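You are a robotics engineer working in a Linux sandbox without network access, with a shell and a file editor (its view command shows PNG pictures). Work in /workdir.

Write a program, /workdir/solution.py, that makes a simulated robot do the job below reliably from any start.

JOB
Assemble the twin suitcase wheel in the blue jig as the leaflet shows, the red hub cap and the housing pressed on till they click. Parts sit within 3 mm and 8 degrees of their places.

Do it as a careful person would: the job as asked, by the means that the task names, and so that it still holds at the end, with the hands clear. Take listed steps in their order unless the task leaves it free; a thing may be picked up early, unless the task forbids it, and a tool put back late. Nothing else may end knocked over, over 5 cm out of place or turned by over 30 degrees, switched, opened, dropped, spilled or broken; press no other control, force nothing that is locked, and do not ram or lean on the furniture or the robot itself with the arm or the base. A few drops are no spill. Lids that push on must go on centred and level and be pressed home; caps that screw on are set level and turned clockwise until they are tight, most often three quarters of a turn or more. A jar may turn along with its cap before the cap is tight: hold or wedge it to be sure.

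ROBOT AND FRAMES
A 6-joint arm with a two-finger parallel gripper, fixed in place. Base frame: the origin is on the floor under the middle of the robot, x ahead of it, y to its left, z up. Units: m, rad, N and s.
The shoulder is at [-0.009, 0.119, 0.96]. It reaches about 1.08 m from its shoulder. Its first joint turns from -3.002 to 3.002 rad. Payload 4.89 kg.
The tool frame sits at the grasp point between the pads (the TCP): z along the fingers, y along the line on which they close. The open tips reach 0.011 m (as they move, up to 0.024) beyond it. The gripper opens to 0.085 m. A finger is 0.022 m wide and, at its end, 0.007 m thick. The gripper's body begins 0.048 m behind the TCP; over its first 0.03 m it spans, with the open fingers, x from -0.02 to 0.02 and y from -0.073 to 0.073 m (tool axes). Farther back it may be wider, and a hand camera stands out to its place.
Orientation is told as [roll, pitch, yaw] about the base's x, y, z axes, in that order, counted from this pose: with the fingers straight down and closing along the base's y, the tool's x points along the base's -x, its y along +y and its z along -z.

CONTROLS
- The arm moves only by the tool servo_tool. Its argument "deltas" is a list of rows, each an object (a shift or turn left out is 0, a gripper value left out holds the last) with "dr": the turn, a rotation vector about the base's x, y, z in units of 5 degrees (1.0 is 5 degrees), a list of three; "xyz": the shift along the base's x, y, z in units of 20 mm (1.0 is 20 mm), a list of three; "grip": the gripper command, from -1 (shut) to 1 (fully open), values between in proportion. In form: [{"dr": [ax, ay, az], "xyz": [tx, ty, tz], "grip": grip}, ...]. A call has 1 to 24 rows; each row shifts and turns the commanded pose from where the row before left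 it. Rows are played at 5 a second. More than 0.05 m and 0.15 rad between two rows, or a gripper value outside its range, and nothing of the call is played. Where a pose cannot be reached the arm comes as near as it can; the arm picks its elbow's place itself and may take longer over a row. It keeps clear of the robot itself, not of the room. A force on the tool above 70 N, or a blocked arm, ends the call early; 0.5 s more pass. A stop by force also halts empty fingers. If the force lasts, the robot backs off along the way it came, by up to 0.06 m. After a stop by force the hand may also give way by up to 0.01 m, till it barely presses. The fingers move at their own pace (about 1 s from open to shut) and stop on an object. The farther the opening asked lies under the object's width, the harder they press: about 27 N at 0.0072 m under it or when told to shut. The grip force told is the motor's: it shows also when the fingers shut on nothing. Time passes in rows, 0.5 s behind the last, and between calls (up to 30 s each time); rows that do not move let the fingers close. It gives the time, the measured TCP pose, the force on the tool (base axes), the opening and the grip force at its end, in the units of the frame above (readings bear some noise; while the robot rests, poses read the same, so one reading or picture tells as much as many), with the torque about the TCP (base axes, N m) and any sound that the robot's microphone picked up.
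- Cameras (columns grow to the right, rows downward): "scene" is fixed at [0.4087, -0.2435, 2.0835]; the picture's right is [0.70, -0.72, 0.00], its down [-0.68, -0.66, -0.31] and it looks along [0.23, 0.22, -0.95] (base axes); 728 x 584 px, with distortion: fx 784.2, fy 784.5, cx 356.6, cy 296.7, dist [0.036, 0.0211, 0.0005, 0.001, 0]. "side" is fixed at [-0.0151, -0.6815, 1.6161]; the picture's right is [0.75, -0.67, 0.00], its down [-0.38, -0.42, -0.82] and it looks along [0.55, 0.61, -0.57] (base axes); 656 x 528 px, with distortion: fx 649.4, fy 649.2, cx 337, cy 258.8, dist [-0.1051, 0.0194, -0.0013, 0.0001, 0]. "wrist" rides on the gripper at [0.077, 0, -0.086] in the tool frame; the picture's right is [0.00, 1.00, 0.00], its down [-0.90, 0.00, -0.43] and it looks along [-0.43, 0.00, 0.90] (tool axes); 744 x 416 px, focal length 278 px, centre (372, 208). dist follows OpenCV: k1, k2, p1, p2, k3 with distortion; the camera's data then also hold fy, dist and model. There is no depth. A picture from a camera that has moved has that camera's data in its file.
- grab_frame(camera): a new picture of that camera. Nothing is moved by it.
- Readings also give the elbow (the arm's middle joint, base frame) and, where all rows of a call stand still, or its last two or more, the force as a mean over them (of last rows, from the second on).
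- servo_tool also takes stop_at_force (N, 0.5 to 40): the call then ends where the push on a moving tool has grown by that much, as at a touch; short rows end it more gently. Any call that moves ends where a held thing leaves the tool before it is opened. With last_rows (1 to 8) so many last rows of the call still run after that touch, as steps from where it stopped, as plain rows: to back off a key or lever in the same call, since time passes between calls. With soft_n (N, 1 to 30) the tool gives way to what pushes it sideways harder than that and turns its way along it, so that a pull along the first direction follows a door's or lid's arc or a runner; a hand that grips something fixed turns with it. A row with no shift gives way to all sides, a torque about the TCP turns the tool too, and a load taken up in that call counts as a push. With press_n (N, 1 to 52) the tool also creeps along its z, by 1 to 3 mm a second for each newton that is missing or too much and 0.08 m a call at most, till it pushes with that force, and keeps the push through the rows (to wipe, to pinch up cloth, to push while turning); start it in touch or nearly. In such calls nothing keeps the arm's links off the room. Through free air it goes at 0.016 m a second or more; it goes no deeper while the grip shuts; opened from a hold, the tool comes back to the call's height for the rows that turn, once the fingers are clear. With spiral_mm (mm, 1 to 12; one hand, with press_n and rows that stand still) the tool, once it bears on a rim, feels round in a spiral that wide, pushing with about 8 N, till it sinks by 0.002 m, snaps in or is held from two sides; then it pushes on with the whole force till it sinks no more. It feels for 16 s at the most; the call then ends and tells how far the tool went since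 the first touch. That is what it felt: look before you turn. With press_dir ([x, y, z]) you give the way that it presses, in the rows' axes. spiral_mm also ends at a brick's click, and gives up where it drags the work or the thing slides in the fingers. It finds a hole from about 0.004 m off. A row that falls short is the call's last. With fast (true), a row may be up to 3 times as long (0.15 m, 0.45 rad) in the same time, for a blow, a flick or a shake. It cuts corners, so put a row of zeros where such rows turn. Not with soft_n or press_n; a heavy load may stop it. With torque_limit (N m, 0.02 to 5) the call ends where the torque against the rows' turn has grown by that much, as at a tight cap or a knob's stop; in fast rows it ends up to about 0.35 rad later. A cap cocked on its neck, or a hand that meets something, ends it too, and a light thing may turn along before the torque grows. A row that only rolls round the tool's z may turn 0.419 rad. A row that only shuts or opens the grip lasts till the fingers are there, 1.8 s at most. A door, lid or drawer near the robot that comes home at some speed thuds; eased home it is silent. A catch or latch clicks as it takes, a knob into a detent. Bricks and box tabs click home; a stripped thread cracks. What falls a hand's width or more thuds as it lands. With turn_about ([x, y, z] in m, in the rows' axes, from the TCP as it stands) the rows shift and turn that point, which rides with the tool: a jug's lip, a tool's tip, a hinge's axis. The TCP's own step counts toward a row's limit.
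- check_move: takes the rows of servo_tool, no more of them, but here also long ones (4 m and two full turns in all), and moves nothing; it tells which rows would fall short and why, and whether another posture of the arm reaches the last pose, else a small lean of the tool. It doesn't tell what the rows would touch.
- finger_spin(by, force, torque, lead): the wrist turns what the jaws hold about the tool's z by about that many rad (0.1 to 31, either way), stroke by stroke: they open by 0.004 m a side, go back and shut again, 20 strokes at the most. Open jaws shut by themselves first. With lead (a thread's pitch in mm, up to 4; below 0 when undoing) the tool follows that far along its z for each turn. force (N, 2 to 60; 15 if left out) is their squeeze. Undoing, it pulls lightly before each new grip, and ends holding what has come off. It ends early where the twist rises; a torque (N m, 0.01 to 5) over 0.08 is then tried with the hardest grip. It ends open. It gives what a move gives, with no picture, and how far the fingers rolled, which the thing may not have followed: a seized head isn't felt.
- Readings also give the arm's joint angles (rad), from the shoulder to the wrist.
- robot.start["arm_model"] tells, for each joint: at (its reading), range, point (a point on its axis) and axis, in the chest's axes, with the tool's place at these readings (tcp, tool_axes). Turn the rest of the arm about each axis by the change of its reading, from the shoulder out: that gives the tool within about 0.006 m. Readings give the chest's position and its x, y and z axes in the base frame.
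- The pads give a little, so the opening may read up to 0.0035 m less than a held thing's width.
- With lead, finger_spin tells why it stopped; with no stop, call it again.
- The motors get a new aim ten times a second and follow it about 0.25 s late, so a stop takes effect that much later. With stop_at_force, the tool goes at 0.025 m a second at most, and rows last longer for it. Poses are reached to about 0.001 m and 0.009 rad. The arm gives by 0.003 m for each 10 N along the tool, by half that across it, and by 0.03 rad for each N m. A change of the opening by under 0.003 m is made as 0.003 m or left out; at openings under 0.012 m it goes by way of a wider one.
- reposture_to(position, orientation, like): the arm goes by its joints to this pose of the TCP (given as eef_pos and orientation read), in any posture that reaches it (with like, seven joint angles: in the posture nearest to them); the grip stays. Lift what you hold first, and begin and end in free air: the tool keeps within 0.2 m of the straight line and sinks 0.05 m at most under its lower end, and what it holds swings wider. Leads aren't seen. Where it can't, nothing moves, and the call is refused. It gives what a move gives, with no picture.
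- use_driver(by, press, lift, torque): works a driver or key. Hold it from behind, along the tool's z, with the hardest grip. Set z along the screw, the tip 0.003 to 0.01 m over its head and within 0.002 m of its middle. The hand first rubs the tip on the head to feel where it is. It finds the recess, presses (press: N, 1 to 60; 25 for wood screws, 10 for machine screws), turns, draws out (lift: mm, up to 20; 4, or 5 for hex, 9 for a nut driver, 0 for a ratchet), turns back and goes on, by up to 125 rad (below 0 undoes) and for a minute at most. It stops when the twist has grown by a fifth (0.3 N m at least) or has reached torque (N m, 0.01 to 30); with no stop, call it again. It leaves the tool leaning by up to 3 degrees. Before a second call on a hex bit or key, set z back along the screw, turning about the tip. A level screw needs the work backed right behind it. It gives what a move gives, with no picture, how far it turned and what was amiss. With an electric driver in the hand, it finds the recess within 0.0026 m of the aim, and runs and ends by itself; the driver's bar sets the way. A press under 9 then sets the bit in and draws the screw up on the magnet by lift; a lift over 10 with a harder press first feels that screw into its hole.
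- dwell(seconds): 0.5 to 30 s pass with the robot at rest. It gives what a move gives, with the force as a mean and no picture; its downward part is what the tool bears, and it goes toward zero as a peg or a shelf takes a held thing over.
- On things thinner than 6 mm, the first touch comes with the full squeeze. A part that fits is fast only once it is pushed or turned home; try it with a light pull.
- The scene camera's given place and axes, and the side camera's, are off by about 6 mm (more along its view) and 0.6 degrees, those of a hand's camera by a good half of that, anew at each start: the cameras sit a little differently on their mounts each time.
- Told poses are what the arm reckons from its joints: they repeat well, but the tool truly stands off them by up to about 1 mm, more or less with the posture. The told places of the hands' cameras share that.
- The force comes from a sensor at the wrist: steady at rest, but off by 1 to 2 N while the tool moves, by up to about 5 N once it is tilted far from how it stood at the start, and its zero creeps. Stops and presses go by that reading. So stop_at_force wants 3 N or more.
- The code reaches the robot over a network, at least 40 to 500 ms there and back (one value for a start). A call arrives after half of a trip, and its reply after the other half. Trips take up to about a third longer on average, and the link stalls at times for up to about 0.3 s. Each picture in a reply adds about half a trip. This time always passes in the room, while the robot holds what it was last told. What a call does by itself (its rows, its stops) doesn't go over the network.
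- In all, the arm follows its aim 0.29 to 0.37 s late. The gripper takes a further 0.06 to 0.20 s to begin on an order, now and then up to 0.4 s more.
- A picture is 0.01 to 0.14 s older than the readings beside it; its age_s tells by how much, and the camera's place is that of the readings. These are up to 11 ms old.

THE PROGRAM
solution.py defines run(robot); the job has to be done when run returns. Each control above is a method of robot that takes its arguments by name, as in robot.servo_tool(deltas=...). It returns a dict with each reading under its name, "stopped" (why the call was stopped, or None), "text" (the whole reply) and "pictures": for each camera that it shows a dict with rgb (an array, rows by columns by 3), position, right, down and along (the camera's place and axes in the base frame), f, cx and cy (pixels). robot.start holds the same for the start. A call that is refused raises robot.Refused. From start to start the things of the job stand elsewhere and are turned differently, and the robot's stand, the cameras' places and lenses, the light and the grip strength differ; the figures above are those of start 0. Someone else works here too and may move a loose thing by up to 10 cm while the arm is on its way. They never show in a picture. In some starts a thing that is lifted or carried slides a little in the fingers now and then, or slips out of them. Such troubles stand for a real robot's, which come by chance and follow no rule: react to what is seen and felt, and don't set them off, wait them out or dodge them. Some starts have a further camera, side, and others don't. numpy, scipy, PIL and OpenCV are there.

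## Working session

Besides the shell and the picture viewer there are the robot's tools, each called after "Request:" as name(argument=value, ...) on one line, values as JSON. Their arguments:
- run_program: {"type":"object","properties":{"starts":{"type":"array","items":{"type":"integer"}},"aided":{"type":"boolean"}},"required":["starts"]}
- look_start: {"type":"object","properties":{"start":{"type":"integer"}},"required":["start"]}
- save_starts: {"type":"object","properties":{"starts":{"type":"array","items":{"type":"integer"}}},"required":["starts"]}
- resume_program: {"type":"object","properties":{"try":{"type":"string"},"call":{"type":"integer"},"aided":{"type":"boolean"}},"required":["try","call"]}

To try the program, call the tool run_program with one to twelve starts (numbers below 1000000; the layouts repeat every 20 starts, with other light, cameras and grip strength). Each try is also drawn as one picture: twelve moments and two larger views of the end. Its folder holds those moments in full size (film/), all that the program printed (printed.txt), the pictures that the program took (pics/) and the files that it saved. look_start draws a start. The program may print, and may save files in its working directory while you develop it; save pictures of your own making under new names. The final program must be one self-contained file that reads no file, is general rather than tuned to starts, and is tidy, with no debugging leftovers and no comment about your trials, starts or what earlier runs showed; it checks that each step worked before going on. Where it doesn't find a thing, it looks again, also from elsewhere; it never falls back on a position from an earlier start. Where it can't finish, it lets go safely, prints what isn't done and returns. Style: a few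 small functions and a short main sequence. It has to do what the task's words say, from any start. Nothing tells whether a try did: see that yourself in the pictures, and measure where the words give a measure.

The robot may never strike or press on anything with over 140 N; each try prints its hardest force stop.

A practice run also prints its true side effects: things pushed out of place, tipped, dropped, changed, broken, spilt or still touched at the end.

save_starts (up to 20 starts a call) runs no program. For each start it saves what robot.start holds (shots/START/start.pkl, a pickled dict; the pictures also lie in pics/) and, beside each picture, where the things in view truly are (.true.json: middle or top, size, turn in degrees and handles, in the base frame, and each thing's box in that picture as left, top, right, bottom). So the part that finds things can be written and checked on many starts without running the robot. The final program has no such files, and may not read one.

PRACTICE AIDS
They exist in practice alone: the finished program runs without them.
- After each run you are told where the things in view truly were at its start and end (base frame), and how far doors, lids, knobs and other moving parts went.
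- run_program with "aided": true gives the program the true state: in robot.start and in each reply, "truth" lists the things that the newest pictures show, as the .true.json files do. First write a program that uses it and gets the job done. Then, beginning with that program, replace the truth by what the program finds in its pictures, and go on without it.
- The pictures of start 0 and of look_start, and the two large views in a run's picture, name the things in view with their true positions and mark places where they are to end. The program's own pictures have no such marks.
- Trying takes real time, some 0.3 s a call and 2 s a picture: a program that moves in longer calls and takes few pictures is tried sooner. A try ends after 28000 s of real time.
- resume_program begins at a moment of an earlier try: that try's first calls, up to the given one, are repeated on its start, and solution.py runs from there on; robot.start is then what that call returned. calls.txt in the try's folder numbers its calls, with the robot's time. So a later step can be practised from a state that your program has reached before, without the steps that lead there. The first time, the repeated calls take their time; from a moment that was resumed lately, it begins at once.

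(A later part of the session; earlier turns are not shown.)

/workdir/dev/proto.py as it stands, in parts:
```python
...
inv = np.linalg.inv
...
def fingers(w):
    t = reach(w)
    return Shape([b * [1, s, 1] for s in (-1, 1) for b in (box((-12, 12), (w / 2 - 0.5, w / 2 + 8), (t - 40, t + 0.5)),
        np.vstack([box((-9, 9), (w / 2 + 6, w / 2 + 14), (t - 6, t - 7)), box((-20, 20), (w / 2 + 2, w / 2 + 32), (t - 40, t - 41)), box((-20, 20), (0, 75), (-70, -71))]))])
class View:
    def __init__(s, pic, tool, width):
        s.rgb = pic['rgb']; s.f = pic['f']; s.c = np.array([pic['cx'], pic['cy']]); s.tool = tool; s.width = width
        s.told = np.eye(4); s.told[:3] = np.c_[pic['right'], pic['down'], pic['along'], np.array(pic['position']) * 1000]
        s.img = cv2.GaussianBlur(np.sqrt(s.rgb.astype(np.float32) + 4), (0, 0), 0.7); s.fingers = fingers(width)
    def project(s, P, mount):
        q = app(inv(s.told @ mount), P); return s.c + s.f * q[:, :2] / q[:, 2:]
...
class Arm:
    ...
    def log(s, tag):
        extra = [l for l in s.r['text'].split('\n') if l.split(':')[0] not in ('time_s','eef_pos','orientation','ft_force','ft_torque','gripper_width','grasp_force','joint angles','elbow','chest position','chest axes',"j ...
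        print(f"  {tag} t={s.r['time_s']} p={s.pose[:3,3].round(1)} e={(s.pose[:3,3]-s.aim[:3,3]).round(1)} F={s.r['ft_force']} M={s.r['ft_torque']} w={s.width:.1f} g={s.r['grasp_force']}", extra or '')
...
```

View /workdir/view/sv.png

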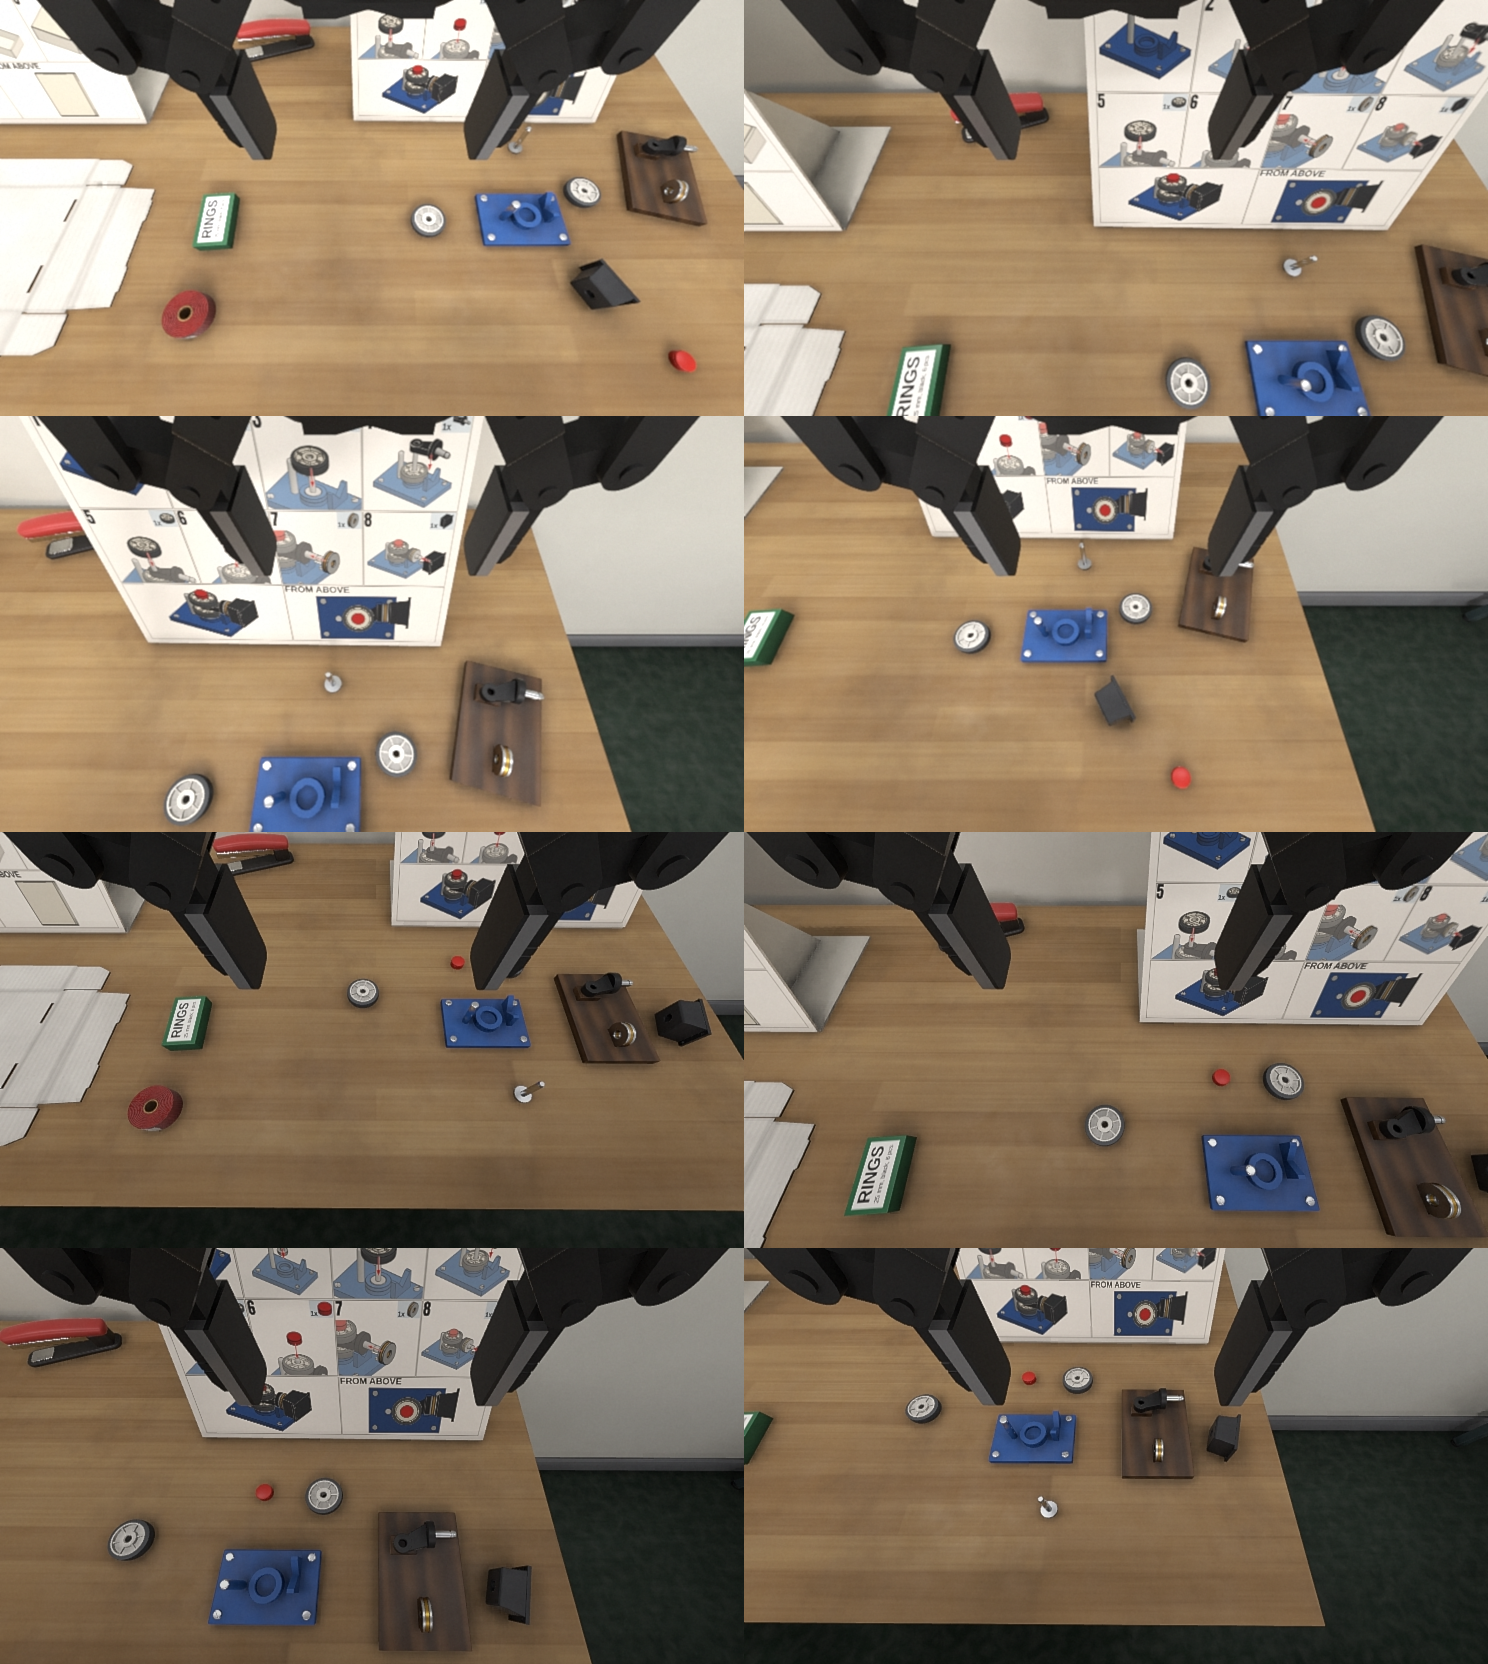

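```bash
cd /workdir; cat > dev/colstat.py <<'E'
import pickle, glob, sys, numpy as np, cv2
sys.path.insert(0,'dev')
import proto as P
import matplotlib
E
python -c "import matplotlib; print(matplotlib.__version__)"; cat > dev/colstat.py <<'E'
import pickle, glob, sys, numpy as np, cv2
sys.path.insert(0,'dev')
import proto as P
np.set_printoptions(precision=2,suppress=True,linewidth=200)
def luv(rgb):
    L=np.log(cv2.GaussianBlur(rgb.astype(np.float32),(0,0),0.8)+6); return np.dstack([L[...,1],L[...,0]-L[...,1],L[...,2]-L[...,1]])
S={}
crops=[]
for d in sorted(glob.glob('runs/00[89]_start*')):
    sv=pickle.load(open(d+'/survey.pkl','rb'))
    f=luv(sv[0][0]['rgb']); warm=(f[...,1]>0.08)&(f[...,2]<-0.15); ref=np.median(f[warm],axis=0)
    print(d[-2:],ref,warm.mean().round(2),[ (np.median(luv(s[0]['rgb'])[warm],axis=0)-ref).round(2).tolist() for s in sv[3:]])
    row=[]
    for pic,tool,w,truth in sv:
        v=P.View(pic,tool,w); f=luv(pic['rgb'])-ref
        def put(k,pts):
            uv=v.project(np.array(pts,float),np.eye(4)).round().astype(int)
            ok=(uv[:,0]>0)&(uv[:,0]<743)&(uv[:,1]>0)&(uv[:,1]<250)
            S.setdefault(k,[]).extend(f[uv[ok,1],uv[ok,0]])
        for t in truth:
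            c=np.array(t['centre'])*1000; g=np.random.randn(20,3)
            if t['name']=='axle pin': put('pin',c+[0,0,-20]+g*[3,3,0]); put('table',c+[-60,0,-26]+g*[10,10,0])
            if t['name']=='suitcase wheel': put('wheel',c+[0,0,6]+g*[9,9,0])
            if t['name']=='hub cap': put('cap',c+g*[3,3,1])
            if t['name']=='wheel housing': put('housing',c+g*5)
            if t['name']=='wheel fork': put('fork',c+[0,8,0]+g*[4,7,2])
            if t['name']=='thrust bearing':
                put('bearing',c+[0,0,8]+g*[5,2,3]); put('board',c+[0,30,-10]+g*[10,3,0])
                u0,v0=v.project(c[None],np.eye(4))[0].round().astype(int)
                if 30<u0<714 and 30<v0<250: row.append(cv2.resize(pic['rgb'][v0-30:v0+30,u0-30:u0+30,::-1][::-1,::-1],None,fx=2,fy=2))
            if t['name']=='roll of webbing': put('roll',c+[0,0,10]+g*[10,10,0])
    crops+=row[:3]
for k,v in S.items(): print(k,len(v),*[np.percentile(np.array(v)[:,i],[5,25,50,75,95]) for i in range(3)])
crops=crops[:42]
while len(crops)%14: crops.append(crops[0]*0)
cv2.imwrite('view/brg.png',np.vstack([np.hstack(crops[i:i+14]) for i in range(0,len(crops),14)]))
E
python dev/colstat.py
```

```text
20 [ 5.1   0.2  -0.33] 0.48 [[-0.05000000074505806, -0.009999999776482582, 0.019999999552965164]]
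21 [ 5.11  0.2  -0.32] 0.56 [[-0.11999999731779099, -0.009999999776482582, 0.009999999776482582]]
22 [ 5.05  0.21 -0.3 ] 0.44 [[-0.14000000059604645, -0.009999999776482582, 0.019999999552965164]]
23 [ 4.88  0.22 -0.28] 0.55 [[-0.07999999821186066, -0.009999999776482582, 0.019999999552965164]]
24 [ 4.67  0.22 -0.32] 0.59 [[-0.009999999776482582, -0.009999999776482582, 0.019999999552965164]]
25 [ 4.97  0.14 -0.27] 0.51 [[-0.27000001072883606, -0.009999999776482582, 0.019999999552965164]]
26 [ 5.    0.18 -0.3 ] 0.63 [[-0.10999999940395355, -0.0, 0.009999999776482582]]
27 [ 4.88  0.14 -0.26] 0.61 [[-0.23000000417232513, -0.0, 0.029999999329447746]]
28 [ 5.02  0.21 -0.32] 0.62 [[-0.05000000074505806, -0.009999999776482582, 0.019999999552965164]]
29 [ 4.89  0.2  -0.29] 0.63 [[-0.07999999821186066, -0.009999999776482582, 0.019999999552965164]]
30 [ 4.99  0.19 -0.31] 0.51 [[-0.20000000298023224, -0.0, 0.009999999776482582]]
31 [ 4.84  0.2  -0.32] 0.59 [[-0.09000000357627869, -0.0, 0.029999999329447746]]
32 [ 4.95  0.21 -0.31] 0.5 [[-0.2199999988079071, 0.0, 0.019999999552965164]]
33 [ 5.03  0.17 -0.24] 0.58 [[-0.20999999344348907, -0.009999999776482582, 0.009999999776482582]]
34 [ 4.72  0.23 -0.28] 0.6 [[0.0, -0.009999999776482582, 0.019999999552965164]]
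35 [ 4.89  0.18 -0.26] 0.55 [[0.10999999940395355, -0.019999999552965164, 0.029999999329447746]]
36 [ 5.11  0.18 -0.26] 0.45 [[-0.18000000715255737, -0.009999999776482582, 0.009999999776482582]]
37 [ 4.89  0.21 -0.32] 0.64 [[-0.10000000149011612, 0.0, 0.029999999329447746]]
38 [ 4.92  0.21 -0.26] 0.58 [[-0.25, -0.0, 0.019999999552965164]]
39 [ 4.79  0.23 -0.28] 0.61 [[-0.25, -0.009999999776482582, 0.029999999329447746]]
pin 1080 [-0.38 -0.11  0.11  0.29  0.57] [-0.22 -0.2  -0.19 -0.17 -0.08] [0.16 0.28 0.31 0.32 0.33]
table 1006 [-0.88 -0.18 -0.08 -0.01  0.07] [-0.33 -0.01  0.    0.01  0.03] [-0.02 -0.    0.01  0.02  0.19]
wheel 1928 [-0.4   0.14  0.32  0.43  0.56] [-0.2  -0.19 -0.18 -0.17 -0.12] [0.22 0.27 0.27 0.28 0.3 ]
fork 984 [-1.6  -1.05 -0.9  -0.79 -0.64] [-0.21 -0.2  -0.18 -0.17 -0.05] [0.2  0.3  0.32 0.33 0.34]
bearing 1323 [-1.18 -0.91 -0.4   0.08  0.39] [-0.17 -0.13 -0.06  0.02  0.09] [-0.19  0.02  0.11  0.22  0.28]
board 1415 [-0.75 -0.62 -0.54 -0.45 -0.32] [-0.06 -0.03 -0.01  0.01  0.04] [0.1  0.14 0.17 0.2  0.23]
cap 900 [-1.27 -0.73 -0.6  -0.47 -0.27] [0.35 0.65 0.76 0.86 0.96] [0.03 0.19 0.24 0.26 0.28]
housing 947 [-1.53 -1.07 -0.68 -0.58 -0.44] [-0.21 -0.2  -0.19 -0.16 -0.1 ] [0.21 0.3  0.33 0.34 0.35]
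roll 275 [-1.22 -0.72 -0.65 -0.56 -0.25] [0.1  0.17 0.5  0.57 0.64] [-0.06  0.09  0.26  0.27  0.29]Traceback (most recent call last):
  File "<string>", line 1, in <module>
    import matplotlib; print(matplotlib.__version__)
    ^^^^^^^^^^^^^^^^^
ModuleNotFoundError: No module named 'matplotlib'
```

View /workdir/view/brg.png

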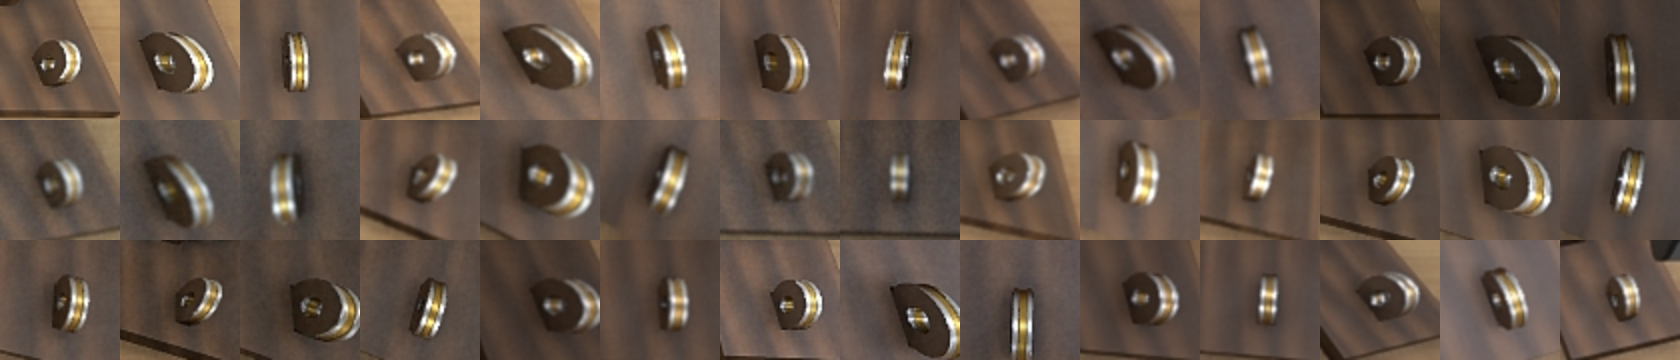

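```bash
cd /workdir; cat > dev/vision.py <<'E'
"""Assemble the twin suitcase wheel in the blue jig, guided by the wrist camera.

Lengths are in mm, angles in degrees, and poses are 4x4 matrices. Things are located by
matching edge models of them to the pictures, both on the table and in the fingers.
"""
from dataclasses import dataclass

import cv2
import numpy as np
from numpy.lib.stride_tricks import sliding_window_view
from numpy.linalg import inv, norm
from scipy.spatial import ConvexHull
from scipy.spatial.transform import Rotation


# ---------------------------------------------------------------- poses

DOWN = np.diag([-1.0, 1.0, -1.0, 1.0])  # the tool's axes with the fingers straight down


def pose(xyz=(0, 0, 0), yaw=0, pitch=0, roll=0):
    T = np.eye(4)
    T[:3, :3] = Rotation.from_euler('ZYX', [yaw, pitch, roll], degrees=True).as_matrix()
    T[:3, 3] = xyz
    return T


def apply(T, points):
    return np.asarray(points) @ T[:3, :3].T + T[:3, 3]


def nudge(x):
    """The pose made of the shift x[:3] and the rotation vector x[3:]."""
    T = pose(x[:3])
    T[:3, :3] = Rotation.from_rotvec(x[3:], degrees=True).as_matrix()
    return T


def turn_of(T):
    return Rotation.from_matrix(T[:3, :3]).as_rotvec(degrees=True)


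def angles_of(tool):
    """Yaw, pitch and roll of a tool pose."""
    return Rotation.from_matrix((tool @ DOWN)[:3, :3]).as_euler('ZYX', degrees=True)


# ---------------------------------------------------------------- edge models

def ring(radius, height, axis=2, at=(0, 0)):
    a = np.arange(32) * np.pi / 16
    return np.insert(np.c_[np.cos(a), np.sin(a)] * radius + at, axis, height, axis=1)


def turned(profile, axis=2, at=(0, 0)):
    return np.vstack([ring(radius, height, axis, at) for radius, height in profile])


def prism(outline, ends, axis=2):
    return np.vstack([np.insert(np.array(outline, float), axis, end, axis=1) for end in ends])


def box(xs, ys, zs):
    return np.array([(x, y, z) for x in xs for y in ys for z in zs], float)


class Shape:
    """A union of convex solids, with circles (points, normal) marked on its faces."""

    def __init__(self, solids, circles=()):
        self.solids, self.planes, edges = solids, [], []
        for points in solids:
            hull = ConvexHull(points)
            self.planes.append(np.unique(hull.equations.round(4), axis=0))
            for i, neighbours in enumerate(hull.neighbors):
                for j in neighbours[neighbours > i]:
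                    n1, n2 = hull.equations[[i, j], :3]
                    if n1 @ n2 < 0.9999:
                        a, b = points[np.intersect1d(hull.simplices[i], hull.simplices[j])]
                        edges.append((a, b, n1, n2, n1 @ n2 < 0.93))
        for points, normal in circles:
            edges += [(a, b, normal, normal, True) for a, b in zip(points, np.roll(points, 1, 0))]
        rows = []
        for a, b, *faces in edges:
            count = np.ceil(norm(b - a) / 1.5)
            for t in np.arange(0.5, count) / count:
                rows.append((a + t * (b - a), (b - a) / norm(b - a), *faces))
        self.points, self.tangents, self.face1, self.face2, self.sharp = map(np.array, zip(*rows))

    def hides(self, points, eye):
        hidden = np.zeros(len(points), bool)
        for planes in self.planes:
            slope = (eye - points) @ planes[:, :3].T + 1e-9
            t = -(points @ planes[:, :3].T + planes[:, 3] + 0.08) / slope
            hidden |= np.where(slope < 0, t, 0).max(1) < np.where(slope > 0, t, 1).min(1)
        return hidden

    def outline(self, eye):
        """Indices of the edge points that are silhouettes or creases as seen from eye."""
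        front1, front2 = (((eye - self.points) * n).sum(1) > 0 for n in (self.face1, self.face2))
        return np.flatnonzero((front1 != front2) | (self.sharp & front1))


def reach(width):
    """How far the fingertips stand beyond the TCP at this opening."""
    return np.sqrt(57.5 ** 2 - (width / 2 - 5.5) ** 2) - 33


def finger_shape(width):
    tip, inner = reach(width), width / 2
    pad = box((-12, 12), (inner - 0.5, inner + 8), (tip - 40, tip + 0.5))
    links = np.vstack([box((-9, 9), (inner + 6, inner + 14), [tip - 6]),
                       box((-20, 20), (inner + 2, inner + 32), [tip - 40]),
                       box((-20, 20), (0, 75), [-70])])
    return Shape([solid * (1, side, 1) for solid in (pad, links) for side in (-1, 1)])


# ---------------------------------------------------------------- the jig and the parts

@dataclass
class Rest:
    """A way for a thing to lie, and how it is taken from there."""
    pose: np.ndarray            # in a frame on the table under its middle
    yaws: tuple = (0,)          # the turns on the table that look different
    tips: tuple = (0, 0, 0)     # where the fingertips go, in the thing's frame
    width: float = 0            # its width between the pads


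@dataclass
class Thing:
    name: str
    shape: Shape
    colour: str
    spots: np.ndarray           # points that show its colour
    radius: float               # a circle that clears it on the table
    rests: list


FULL, HALF = range(-180, 180, 10), range(-90, 90, 10)

JIG = Thing('jig', Shape(
    [box((-39.6, 39.6), (-57.5, 61.6), (0.9, 9.2)),
     turned([(18.75, 9.2), (18.75, 20.9)]),
     turned([(4.76, 9.2), (4.76, 54.1)], at=(0, 30.7))]
    + [turned([(4.3, 9.2), (4.3, 12.2)], at=(x, y)) for x in (-30.4, 30.4) for y in (-47.8, 51.9)]
    + [prism([(11, 9.2), (11 + s * 18.8, 9.2), (11 + s * 18.8, 33.3), (11 + s * 15, 33.3), (11, 18.4)],
             (-36.3, -28.5), axis=1) for s in (-1, 1)],
    [(ring(11.5, 20.9), (0, 0, 1))]),
    'blue', box((-33, -15, 15, 33), (-38, -15, 15, 42), [9]), 85, [Rest(pose(), range(-180, 180, 5))])

PIN = Thing('axle pin', Shape(
    [turned([(11, 0), (11, 6)]), turned([(4, 6), (4, 49), (2.6, 52)])]),
    'light', ring(7.5, 6), 19, [Rest(pose(), tips=(0, 0, 28), width=8)])

WHEEL = Thing('wheel', Shape(
    [turned([(20, -6), (24.5, -5), (24.5, 5), (20, 6)])],
    [(ring(r, s * h), (0, 0, s)) for r, h in ((20, 6.05), (9.5, 6.5), (4.25, 6.5)) for s in (-1, 1)]),
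    'light', ring(14, 3), 32, [Rest(pose((0, 0, 6.5)), tips=(0, 0, -4.5), width=49.5)])

CAP = Thing('hub cap', Shape(
    [turned([(10.75, 0), (10.75, 9.6)])]),
    'red', ring(7, 5), 19, [Rest(pose(), tips=(0, 0, 2), width=21.5)])

FORK = Thing('fork', Shape(
    [turned([(11, -5.5), (11, 5.5)]),
     prism([(-9.9, -2), (9.9, -2), (25.2, -29.5), (-3.2, -29.5)], (-5.4, 5.4)),
     turned([(16, -29.4), (16, -37)], 1, (11, 0)),
     turned([(5, -37), (5, -60.3), (3.3, -64)], 1, (11, 0))],
    [(ring(4.2, s * 5.5), (0, 0, s)) for s in (-1, 1)]),
    'dark', np.vstack([ring(8, 0), ring(9, 0, at=(8, -20)), ring(12, -33, 1, (11, 0))]), 42,
    [Rest(pose((-7, 19, 28)), FULL, (11, -36, -4), 32)])

BEARING = Thing('thrust bearing', Shape(
    [turned([(16.5, -5), (16.5, 5)], 1)],
    [(ring(6.25, s * 5, 1), (0, s, 0)) for s in (-1, 1)]),
    'shiny', turned([(16.5, -3), (16.5, 3)], 1)[np.r_[5:12, 37:44]], 25,
    [Rest(pose((0, 0, 22.5)), HALF, (0, -5, -5), 33)])

HOUSING = Thing('housing', Shape(
    [prism([(-19.1, 0), (19.1, 0), (22.8, -27), (-22.8, -27)], (-19.4, 19.4)),
     box((-29, 29), (-31, -27), (-20, 20))],
    [(ring(5.5, 0, 1), (0, 1, 0))]),
    'dark', box((-17, 0, 17), (-4, -15, -27), (-16, 16)), 45,
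    [Rest(pose((0, 16, 20)), FULL, (0, -14, -8), 45)])


# ---------------------------------------------------------------- pictures

def tints(rgb):
    """Brightness, redness and blueness, as logarithms."""
    r, g, b = np.log(cv2.GaussianBlur(rgb.astype(np.float32), (0, 0), 0.8) + 6).transpose(2, 0, 1)
    return np.dstack([g, r - g, b - g])


def table_tint(rgb):
    tint = tints(rgb)
    return np.median(tint[(tint[..., 1] > 0.04) & (tint[..., 2] < -0.1)], axis=0)


def colour_masks(rgb, table):
    bright, red, blue = (tints(rgb) - table).transpose(2, 0, 1)
    grey = (abs(red + 0.19) < 0.08) & (abs(blue - 0.3) < 0.13)
    glint = cv2.morphologyEx(np.ascontiguousarray(bright), cv2.MORPH_TOPHAT, np.ones((31, 31))) > 0.35
    masks = {'light': grey & (bright > -0.45), 'dark': grey & (bright < -0.3),
             'shiny': (grey | glint) & (bright > -0.45) & (abs(red) < 0.27),
             'red': red > 0.45, 'blue': (blue > 0.5) & (red < -0.25),
             'wood': (abs(red) < 0.09) & (abs(blue - 0.07) < 0.2)}
    return {name: mask.astype(np.float32) for name, mask in masks.items()}


def edge_maps(image):
    """How clearly an edge runs across each of eight directions, from 0 to 1."""
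    gx, gy = (cv2.Sobel(image, cv2.CV_32F, *d) / 8 for d in ((1, 0), (0, 1)))
    across = np.array([norm(gx * np.cos(a) + gy * np.sin(a), axis=2) for a in np.arange(8) * np.pi / 8])
    clear = np.maximum(across - np.roll(across, 4, axis=0), 0)
    return np.array([cv2.dilate(c / (c + 0.15), np.ones((2, 2))) for c in clear.astype(np.float32)])


class View:
    """A wrist picture, with the fingers and other known things as (shape, pose) blockers."""

    def __init__(self, picture, tool, width, table, mount, blockers=()):
        self.rgb, self.tool = picture['rgb'], tool
        self.focal, self.centre = picture['f'], np.array([picture['cx'], picture['cy']])
        self.camera = pose(np.array(picture['position']) * 1000)
        self.camera[:3, :3] = np.c_[picture['right'], picture['down'], picture['along']]
        self.camera = self.camera @ mount
        self.blockers = [(finger_shape(width), tool), *blockers]
        self.image = cv2.GaussianBlur(np.sqrt(self.rgb.astype(np.float32) + 4), (0, 0), 0.7)
        self.masks = colour_masks(self.rgb, table)

    def project(self, points):
        q = apply(inv(self.camera), points)
        return self.centre + self.focal * q[:, :2] / np.maximum(q[:, 2:], 1)

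    def on_level(self, pixel, z):
        ray = self.camera[:3, :3] @ np.append((pixel - self.centre) / self.focal, 1)
        return self.camera[:3, 3] + ray * (z - self.camera[2, 3]) / ray[2]

    def covered(self):
        """The pixels that the blockers take up."""
        mask = np.zeros(self.rgb.shape[:2], np.float32)
        for shape, T in self.blockers:
            for solid in shape.solids:
                cv2.fillConvexPoly(mask, cv2.convexHull(self.project(apply(T, solid)).astype(np.int32)), 1)
        return cv2.dilate(mask, np.ones((5, 5)))

    def edges(self, shape, T, most=None):
        """The edge points of a shape that this view shows, their pixels and their normals."""
        eye = self.camera[:3, 3]
        i = shape.outline(apply(inv(T), eye))
        i = i[::len(i) // most + 1] if most else i
        for other, place in [(shape, T), *self.blockers]:
            i = i[~other.hides(apply(inv(place) @ T, shape.points[i]), apply(inv(place), eye))]
        pixels = self.project(apply(T, shape.points[i]))
        along = self.project(apply(T, shape.points[i] + 0.1 * shape.tangents[i])) - pixels
        normals = along[:, ::-1] * (1, -1) / norm(along, axis=1, keepdims=True)
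        inside = (abs(pixels - self.centre) < self.centre - 4).all(1)
        return shape.points[i][inside], pixels[inside], normals[inside]

    def match(self, shape, T, span):
        """Pair the shape's edge points with picture edges up to span pixels away."""
        points, pixels, normals = self.edges(shape, T)
        if not len(points):
            return points, pixels, normals, np.zeros(0)
        steps, profile = np.arange(-span - 1, span + 1.01, 0.25), 0
        for side in (-1, 0, 1):
            q = (pixels + side * normals[:, ::-1] * (1, -1))[:, None] + steps[:, None] * normals[:, None]
            profile += cv2.remap(self.image, q.astype(np.float32), None, cv2.INTER_CUBIC,
                                 borderMode=cv2.BORDER_REPLICATE) / 3
        slope, steps = norm(profile[:, 4:] - profile[:, :-4], axis=2), steps[3:-3]
        peaks = slope[:, 1:-1] * (slope[:, 1:-1] >= np.maximum(slope[:, :-2], slope[:, 2:]))
        best = (np.sqrt(peaks) * np.exp(-0.5 * (steps / span) ** 2)).argmax(1)
        weights = np.clip(peaks[np.arange(len(best)), best] / 0.6 - 0.2, 0, 1)
        return points, pixels + steps[best, None] * normals, normals, weights


def fit(views, shape, guess, frame, freedom, spans=(5, 3, 2, 1.5), mount_freedom=()):
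    """Refine a pose by the shifts and turns of frame, each held back by its freedom.

    With mount_freedom the views' cameras are corrected as well. Returns the pose,
    that correction, and the share of the shape's edges that the pictures bear out.
    """
    stiffness = 1 / (np.r_[freedom, mount_freedom] + 1e-4) ** 2
    cameras, x = [view.camera for view in views], np.zeros(len(stiffness))

    def state(x):
        mount = nudge(x[6:]) if len(x) > 6 else np.eye(4)
        for view, camera in zip(views, cameras):
            view.camera = camera @ mount
        return frame @ nudge(x[:6]) @ inv(frame) @ guess, mount

    def errors(x):
        T = state(x)[0]
        return np.concatenate([((view.project(apply(T, points)) - pixels) * normals).sum(1)
                               for view, (points, pixels, normals, _) in zip(views, matches)])

    for span in spans:
        T = state(x)[0]
        matches = [view.match(shape, T, span) for view in views]
        weights, error = np.concatenate([match[3] for match in matches]), errors(x)
        slopes = np.array([(errors(x + 1e-4 * e) - error) / 1e-4 for e in np.eye(len(x))])
        for _ in range(4):
            weighted = slopes * weights / (1 + (3 * error / span) ** 2)
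            x -= np.linalg.solve(weighted @ slopes.T + np.diag(stiffness), weighted @ error + stiffness * x)
            error = errors(x)
    return *state(x), (weights * (abs(error) < 0.8)).sum() / max(len(error), 30)


def colour_peaks(view, paint, ground, level):
    """Places on a level where a colour gathers with bare ground round it."""
    scale = view.focal / (view.camera[2, 3] - level)
    gathered = cv2.blur(paint, (int(12 * scale),) * 2)
    gathered = cv2.GaussianBlur(gathered, (0, 0), 4 * scale)
    gathered *= cv2.blur(ground, (int(130 * scale),) * 2) > 0.25
    peaks = (gathered == cv2.dilate(gathered, np.ones((int(14 * scale),) * 2))) & (gathered > 0.12)
    return [view.on_level(pixel, level) for pixel in np.argwhere(peaks)[:, ::-1]]


def sightings(view, thing, rests, table_z, near=None):
    """Likely (score, rest, pose) of a thing in a view, from its edges, colour and surroundings."""
    free = 1 - view.covered()
    paint = view.masks[thing.colour] * free
    ground = np.maximum(view.masks['wood'], 0.6 * (1 - free))
    pad = 60
    maps = np.pad(np.concatenate([edge_maps(view.image), [paint, ground]]), ((0, 0), (pad, pad), (pad, pad)))
    found = []
    for rest in rests:
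        spots = apply(rest.pose, thing.spots).mean(0)
        for peak in colour_peaks(view, paint, view.masks['wood'], table_z + spots[2]):
            if near is not None and norm(peak[:2] - near[:2]) > 50:
                continue
            scale = view.focal / norm(peak - view.camera[:3, 3])
            half = min(int(max(8, 0.35 * thing.radius) * scale), pad)
            windows = sliding_window_view(maps, (2 * half + 1,) * 2, axis=(1, 2))

            def mean_of(layer, pixels):
                u, v = (np.clip(pixels, 0, 2 * view.centre - 1).round().astype(int) + pad - half).T
                return windows[layer, v, u].mean(0)

            foot = pose((*peak[:2], table_z))
            bare = mean_of(9, view.project(apply(foot, ring(thing.radius, 0))))
            tries = []
            for yaw in rest.yaws:
                T = foot @ pose(yaw=yaw) @ rest.pose
                colour = mean_of(8, view.project(apply(T, thing.spots))) * np.minimum(1, bare / 0.7)
                if colour.max() < 0.4:
                    continue
                _, pixels, normals = view.edges(thing.shape, T, most=120)
                if len(pixels) < 25:
                    continue
                layers = np.round(np.arctan2(normals[:, 1], normals[:, 0]) * 8 / np.pi).astype(int) % 8
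                score = mean_of(layers, pixels) * np.sqrt(colour)
                shift = np.array(np.unravel_index(score.argmax(), score.shape))[::-1] - half
                moved = view.on_level(view.project([peak])[0] + shift, peak[2]) - peak
                tries.append((score.max(), rest, pose(moved) @ T))
            found += sorted(tries, key=lambda found: -found[0])[:1]
    return sorted(found, key=lambda found: -found[0])
E
cat > dev/t_find.py <<'E'
import pickle, glob, sys, time, numpy as np, cv2
sys.path.insert(0,'dev')
from vision import *
np.set_printoptions(precision=2,suppress=True,linewidth=200)
TH={'axle pin':(PIN,(0,0,26)),'suitcase wheel':(WHEEL,(0,0,0)),'hub cap':(CAP,(0,0,5)),'wheel fork':(FORK,(8,-26.5,0)),'thrust bearing':(BEARING,(0,0,0)),'wheel housing':(HOUSING,(0,-15,0))}
t0=time.time()
for d in sorted(glob.glob('runs/00[89]_start*')):
    sv=pickle.load(open(d+'/survey.pkl','rb')); tt=table_tint(sv[0][0]['rgb'])
    views=[View(p,tool,w,tt,np.eye(4)) for p,tool,w,_ in sv]
    truth={(t['name'],tuple(t['centre'])):t for s in sv for t in s[3]}.values()
    js=sorted([s for v in views for s in sightings(v,JIG,JIG.rests,740)],key=lambda s:-s[0])
    J=js[0][2]
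    line=f"{d[-2:]} jig {js[0][0]:.2f} {J[:2,3].round()} {turn_of(J)[2]:.0f} /{max([s[0] for s in js if norm(s[2][:2,3]-J[:2,3])>30 or abs(turn_of(s[2])[2])>20]+[0]):.2f}"
    for v in views: v.blockers.append((JIG.shape,J))
    for name,(th,c) in TH.items():
        S=[s for v in views for s in sightings(v,th,th.rests,740)]
        ts=[t for t in truth if t['name']==name]
        def ok(s,t):
            dy=(turn_of(s[2])[2]-t['yaw']+180)%360-180
            return norm(apply(s[2],c)[:2]-np.array(t['centre'][:2])*1000)<12 and (len(s[1].yaws)==1 or abs(dy)<16)
        good=min(max([s[0] for s in S if ok(s,t)]+[0]) for t in ts)
        bad=max([s[0] for s in S if not any(ok(s,t) for t in ts)]+[0])
        line+=f" | {th.name[-4:]} {good:.2f}/{bad:.2f}"+('!' if bad>good-0.05 else ' ')
    print(line,flush=True)
print(time.time()-t0)
E
python dev/t_find.py
```

```text
20 jig 0.89 [771.  64.] 0 /0.70 |  pin 0.87/0.61  | heel 0.90/0.59  |  cap 0.91/0.46  | fork 0.79/0.57  | ring 0.87/0.81  | sing 0.82/0.51 
Still running in the background as job /tmp/bash_jobs.1000/ec177f2cb1c5 (pid 2285).
```

```bash
kill -- -$(cat /tmp/bash_jobs.1000/ec177f2cb1c5/pid); cat /tmp/bash_jobs.1000/ec177f2cb1c5/stdout; cd /workdir; cat > /tmp/p.py <<'E'
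import pickle, sys, time
sys.path.insert(0,'dev')
from vision import *
for d in ('008_start20','008_start21'):
  sv=pickle.load(open(f'runs/{d}/survey.pkl','rb')); tt=table_tint(sv[0][0]['rgb'])
  for p,tool,w,_ in sv:
    v=View(p,tool,w,tt,np.eye(4)); free=1-v.covered()
    print({c:len(colour_peaks(v,v.masks[c]*free,v.masks['wood'],750)) for c in v.masks if c!='wood'})
t=time.time(); v.edges(JIG.shape,pose((700,0,740)),120); print(time.time()-t)
t=time.time(); v.edges(FORK.shape,pose((700,0,740)),120); print(time.time()-t)
E
timeout 100 python /tmp/p.py
```

```text
20 jig 0.89 [771.  64.] 0 /0.70 |  pin 0.87/0.61  | heel 0.90/0.59  |  cap 0.91/0.46  | fork 0.79/0.57  | ring 0.87/0.81  | sing 0.82/0.51 
21 jig 0.86 [720.   5.] 0 /0.71 |  pin 0.92/0.53  | heel 0.89/0.59  |  cap 0.89/0.39  | fork 0.75/0.53  | ring 0.86/0.70  | sing 0.71/0.47 
{'light': 1369, 'dark': 9, 'shiny': 1378, 'red': 2, 'blue': 35}
{'light': 2046, 'dark': 21, 'shiny': 2055, 'red': 6, 'blue': 738}
{'light': 208, 'dark': 12, 'shiny': 214, 'red': 3, 'blue': 1490}
{'light': 118, 'dark': 9, 'shiny': 124, 'red': 2, 'blue': 5}
{'light': 2474, 'dark': 25, 'shiny': 2483, 'red': 3, 'blue': 179}
{'light': 3046, 'dark': 10, 'shiny': 3052, 'red': 1, 'blue': 789}
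{'light': 169, 'dark': 13, 'shiny': 173, 'red': 2, 'blue': 1711}
{'light': 23, 'dark': 18, 'shiny': 27, 'red': 2, 'blue': 414}
0.0012881755828857422
0.0006482601165771484
```

```bash
cd /workdir; python - <<'E'
s=open('dev/vision.py').read()
a=s.index('def colour_peaks'); b=s.index('def sightings')
s=s[:a]+'''def colour_peaks(view, paint, level, radius):
    """Places on a level where a colour gathers with bare wood round it."""
    size = radius * view.focal / (view.camera[2, 3] - level)
    wood = cv2.blur(view.masks['wood'], (int(4 * size),) * 2)
    gathered = cv2.GaussianBlur(paint, (0, 0), size / 3) * np.clip(2 * wood - 0.6, 0, 1)
    for _ in range(12):
        _, height, _, pixel = cv2.minMaxLoc(gathered)
        if height < 0.08:
            break
        cv2.circle(gathered, pixel, int(0.8 * size), 0, -1)
        yield view.on_level(pixel, level)


'''+s[b:]
s=s.replace("colour_peaks(view, paint, view.masks['wood'], table_z + spots[2])","colour_peaks(view, paint, table_z + spots[2], thing.radius)")
open('dev/vision.py','w').write(s)
E
timeout 500 python dev/t_find.py
```

```text
20 jig 0.89 [771.  63.] 0 /0.35 |  pin 0.87/0.60  | heel 0.90/0.60  |  cap 0.91/0.45  | fork 0.81/0.58  | ring 0.87/0.81  | sing 0.82/0.54 
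21 jig 0.85 [720.   7.] 0 /0.40 |  pin 0.92/0.57  | heel 0.89/0.63  |  cap 0.89/0.42  | fork 0.75/0.49  | ring 0.85/0.76  | sing 0.71/0.47 
22 jig 0.86 [771. 110.] 0 /0.42 |  pin 0.86/0.61  | heel 0.90/0.51  |  cap 0.91/0.47  | fork 0.73/0.60  | ring 0.88/0.75  | sing 0.74/0.53 
23 jig 0.83 [723.  64.] 0 /0.35 |  pin 0.85/0.64  | heel 0.87/0.52  |  cap 0.87/0.36  | fork 0.71/0.50  | ring 0.82/0.70  | sing 0.77/0.45 
24 jig 0.84 [718.  14.] 0 /0.42 |  pin 0.87/0.52  | heel 0.89/0.54  |  cap 0.89/0.42  | fork 0.79/0.55  | ring 0.86/0.72  | sing 0.75/0.78!
25 jig 0.83 [718. 168.] 0 /0.38 |  pin 0.88/0.53  | heel 0.87/0.50  |  cap 0.87/0.45  | fork 0.78/0.50  | ring 0.81/0.74  | sing 0.77/0.44 
26 jig 0.82 [670.  56.] 0 /0.48 |  pin 0.85/0.52  | heel 0.89/0.52  |  cap 0.88/0.53  | fork 0.73/0.52  | ring 0.82/0.75  | sing 0.72/0.45 
27 jig 0.81 [668. 113.] 0 /0.61 |  pin 0.85/0.49  | heel 0.87/0.48  |  cap 0.88/0.42  | fork 0.74/0.55  | ring 0.89/0.76  | sing 0.67/0.47 
28 jig 0.80 [674. -37.] 0 /0.67 |  pin 0.83/0.53  | heel 0.89/0.54  |  cap 0.88/0.42  | fork 0.72/0.50  | ring 0.80/0.69  | sing 0.77/0.49 
29 jig 0.85 [670.  56.] 0 /0.59 |  pin 0.91/0.55  | heel 0.90/0.63  |  cap 0.89/0.43  | fork 0.75/0.57  | ring 0.84/0.74  | sing 0.79/0.49 
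30 jig 0.85 [767. -39.] 0 /0.39 |  pin 0.90/0.53  | heel 0.91/0.55  |  cap 0.91/0.51  | fork 0.73/0.55  | ring 0.81/0.75  | sing 0.75/0.78!
31 jig 0.86 [714.   3.] 0 /0.42 |  pin 0.84/0.60  | heel 0.90/0.58  |  cap 0.89/0.89! | fork 0.80/0.78! | ring 0.82/0.83! | sing 0.80/0.47 
32 jig 0.84 [766.   7.] 0 /0.34 |  pin 0.81/0.53  | heel 0.88/0.53  |  cap 0.89/0.43  | fork 0.74/0.69  | ring 0.82/0.83! | sing 0.71/0.73!
33 jig 0.88 [716.  56.] 0 /0.51 |  pin 0.87/0.81  | heel 0.92/0.67  |  cap 0.90/0.49  | fork 0.78/0.80! | ring 0.84/0.88! | sing 0.79/0.50 
34 jig 0.82 [670. 102.] 0 /0.57 |  pin 0.90/0.55  | heel 0.88/0.62  |  cap 0.88/0.46  | fork 0.72/0.46  | ring 0.84/0.72  | sing 0.76/0.46 
35 jig 0.84 [721. -43.] 0 /0.37 |  pin 0.90/0.54  | heel 0.89/0.63  |  cap 0.90/0.48  | fork 0.71/0.56  | ring 0.84/0.67  | sing 0.63/0.49 
36 jig 0.84 [772. 110.] 0 /0.34 |  pin 0.82/0.57  | heel 0.87/0.52  |  cap 0.89/0.46  | fork 0.69/0.51  | ring 0.78/0.74! | sing 0.75/0.45 
37 jig 0.88 [670.  12.] 0 /0.55 |  pin 0.91/0.57  | heel 0.90/0.55  |  cap 0.90/0.46  | fork 0.76/0.61  | ring 0.00/0.76! | sing 0.76/0.66 
38 jig 0.85 [667. 111.] 0 /0.58 |  pin 0.92/0.55  | heel 0.90/0.46  |  cap 0.90/0.41  | fork 0.73/0.47  | ring 0.93/0.70  | sing 0.66/0.44 
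39 jig 0.86 [671. 116.] 0 /0.73 |  pin 0.92/0.56  | heel 0.88/0.56  |  cap 0.89/0.40  | fork 0.78/0.45  | ring 0.84/0.72  | sing 0.70/0.45 
172.06511187553406
```

```bash
cd /workdir; cat > dev/t_bad.py <<'E'
import pickle, glob, sys, time, numpy as np, cv2
sys.path.insert(0,'dev')
from vision import *
TH={'axle pin':(PIN,(0,0,26)),'suitcase wheel':(WHEEL,(0,0,0)),'hub cap':(CAP,(0,0,5)),'wheel fork':(FORK,(8,-26.5,0)),'thrust bearing':(BEARING,(0,0,0)),'wheel housing':(HOUSING,(0,-15,0))}
rows=[]
for n,name in [(20,'thrust bearing'),(31,'thrust bearing'),(32,'thrust bearing'),(33,'thrust bearing'),(37,'thrust bearing'),(33,'wheel fork'),(24,'wheel housing'),(33,'axle pin')]:
    sv=pickle.load(open(glob.glob(f'runs/00[89]_start{n}')[0]+'/survey.pkl','rb')); tt=table_tint(sv[0][0]['rgb'])
    views=[View(p,tool,w,tt,np.eye(4)) for p,tool,w,_ in sv]; th,c=TH[name]
    S=sorted([(*s,v) for v in views for s in sightings(v,th,th.rests,740)],key=lambda s:-s[0])[:9]
    row=[]
    for sc,r,T,v in S:
        im=cv2.resize(v.rgb[...,::-1],None,fx=2,fy=2); px=v.edges(th.shape,T)[1]
        for u,w in px*2+0.5: im[int(w),int(u)]=(0,255,0)
        u,w=(px.mean(0)*2).astype(int); im=np.pad(im,((70,70),(70,70),(0,0)))[w:w+140,u:u+140][::-1,::-1].copy()
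        cv2.putText(im,f'{n} {sc:.2f}',(2,12),0,0.45,(0,255,255),1); row.append(im)
    while len(row)<9: row.append(np.zeros((140,140,3),np.uint8))
    rows.append(np.hstack(row))
cv2.imwrite('view/bad.png',np.vstack(rows))
E
python dev/t_bad.py
```

```text
(no output)
```

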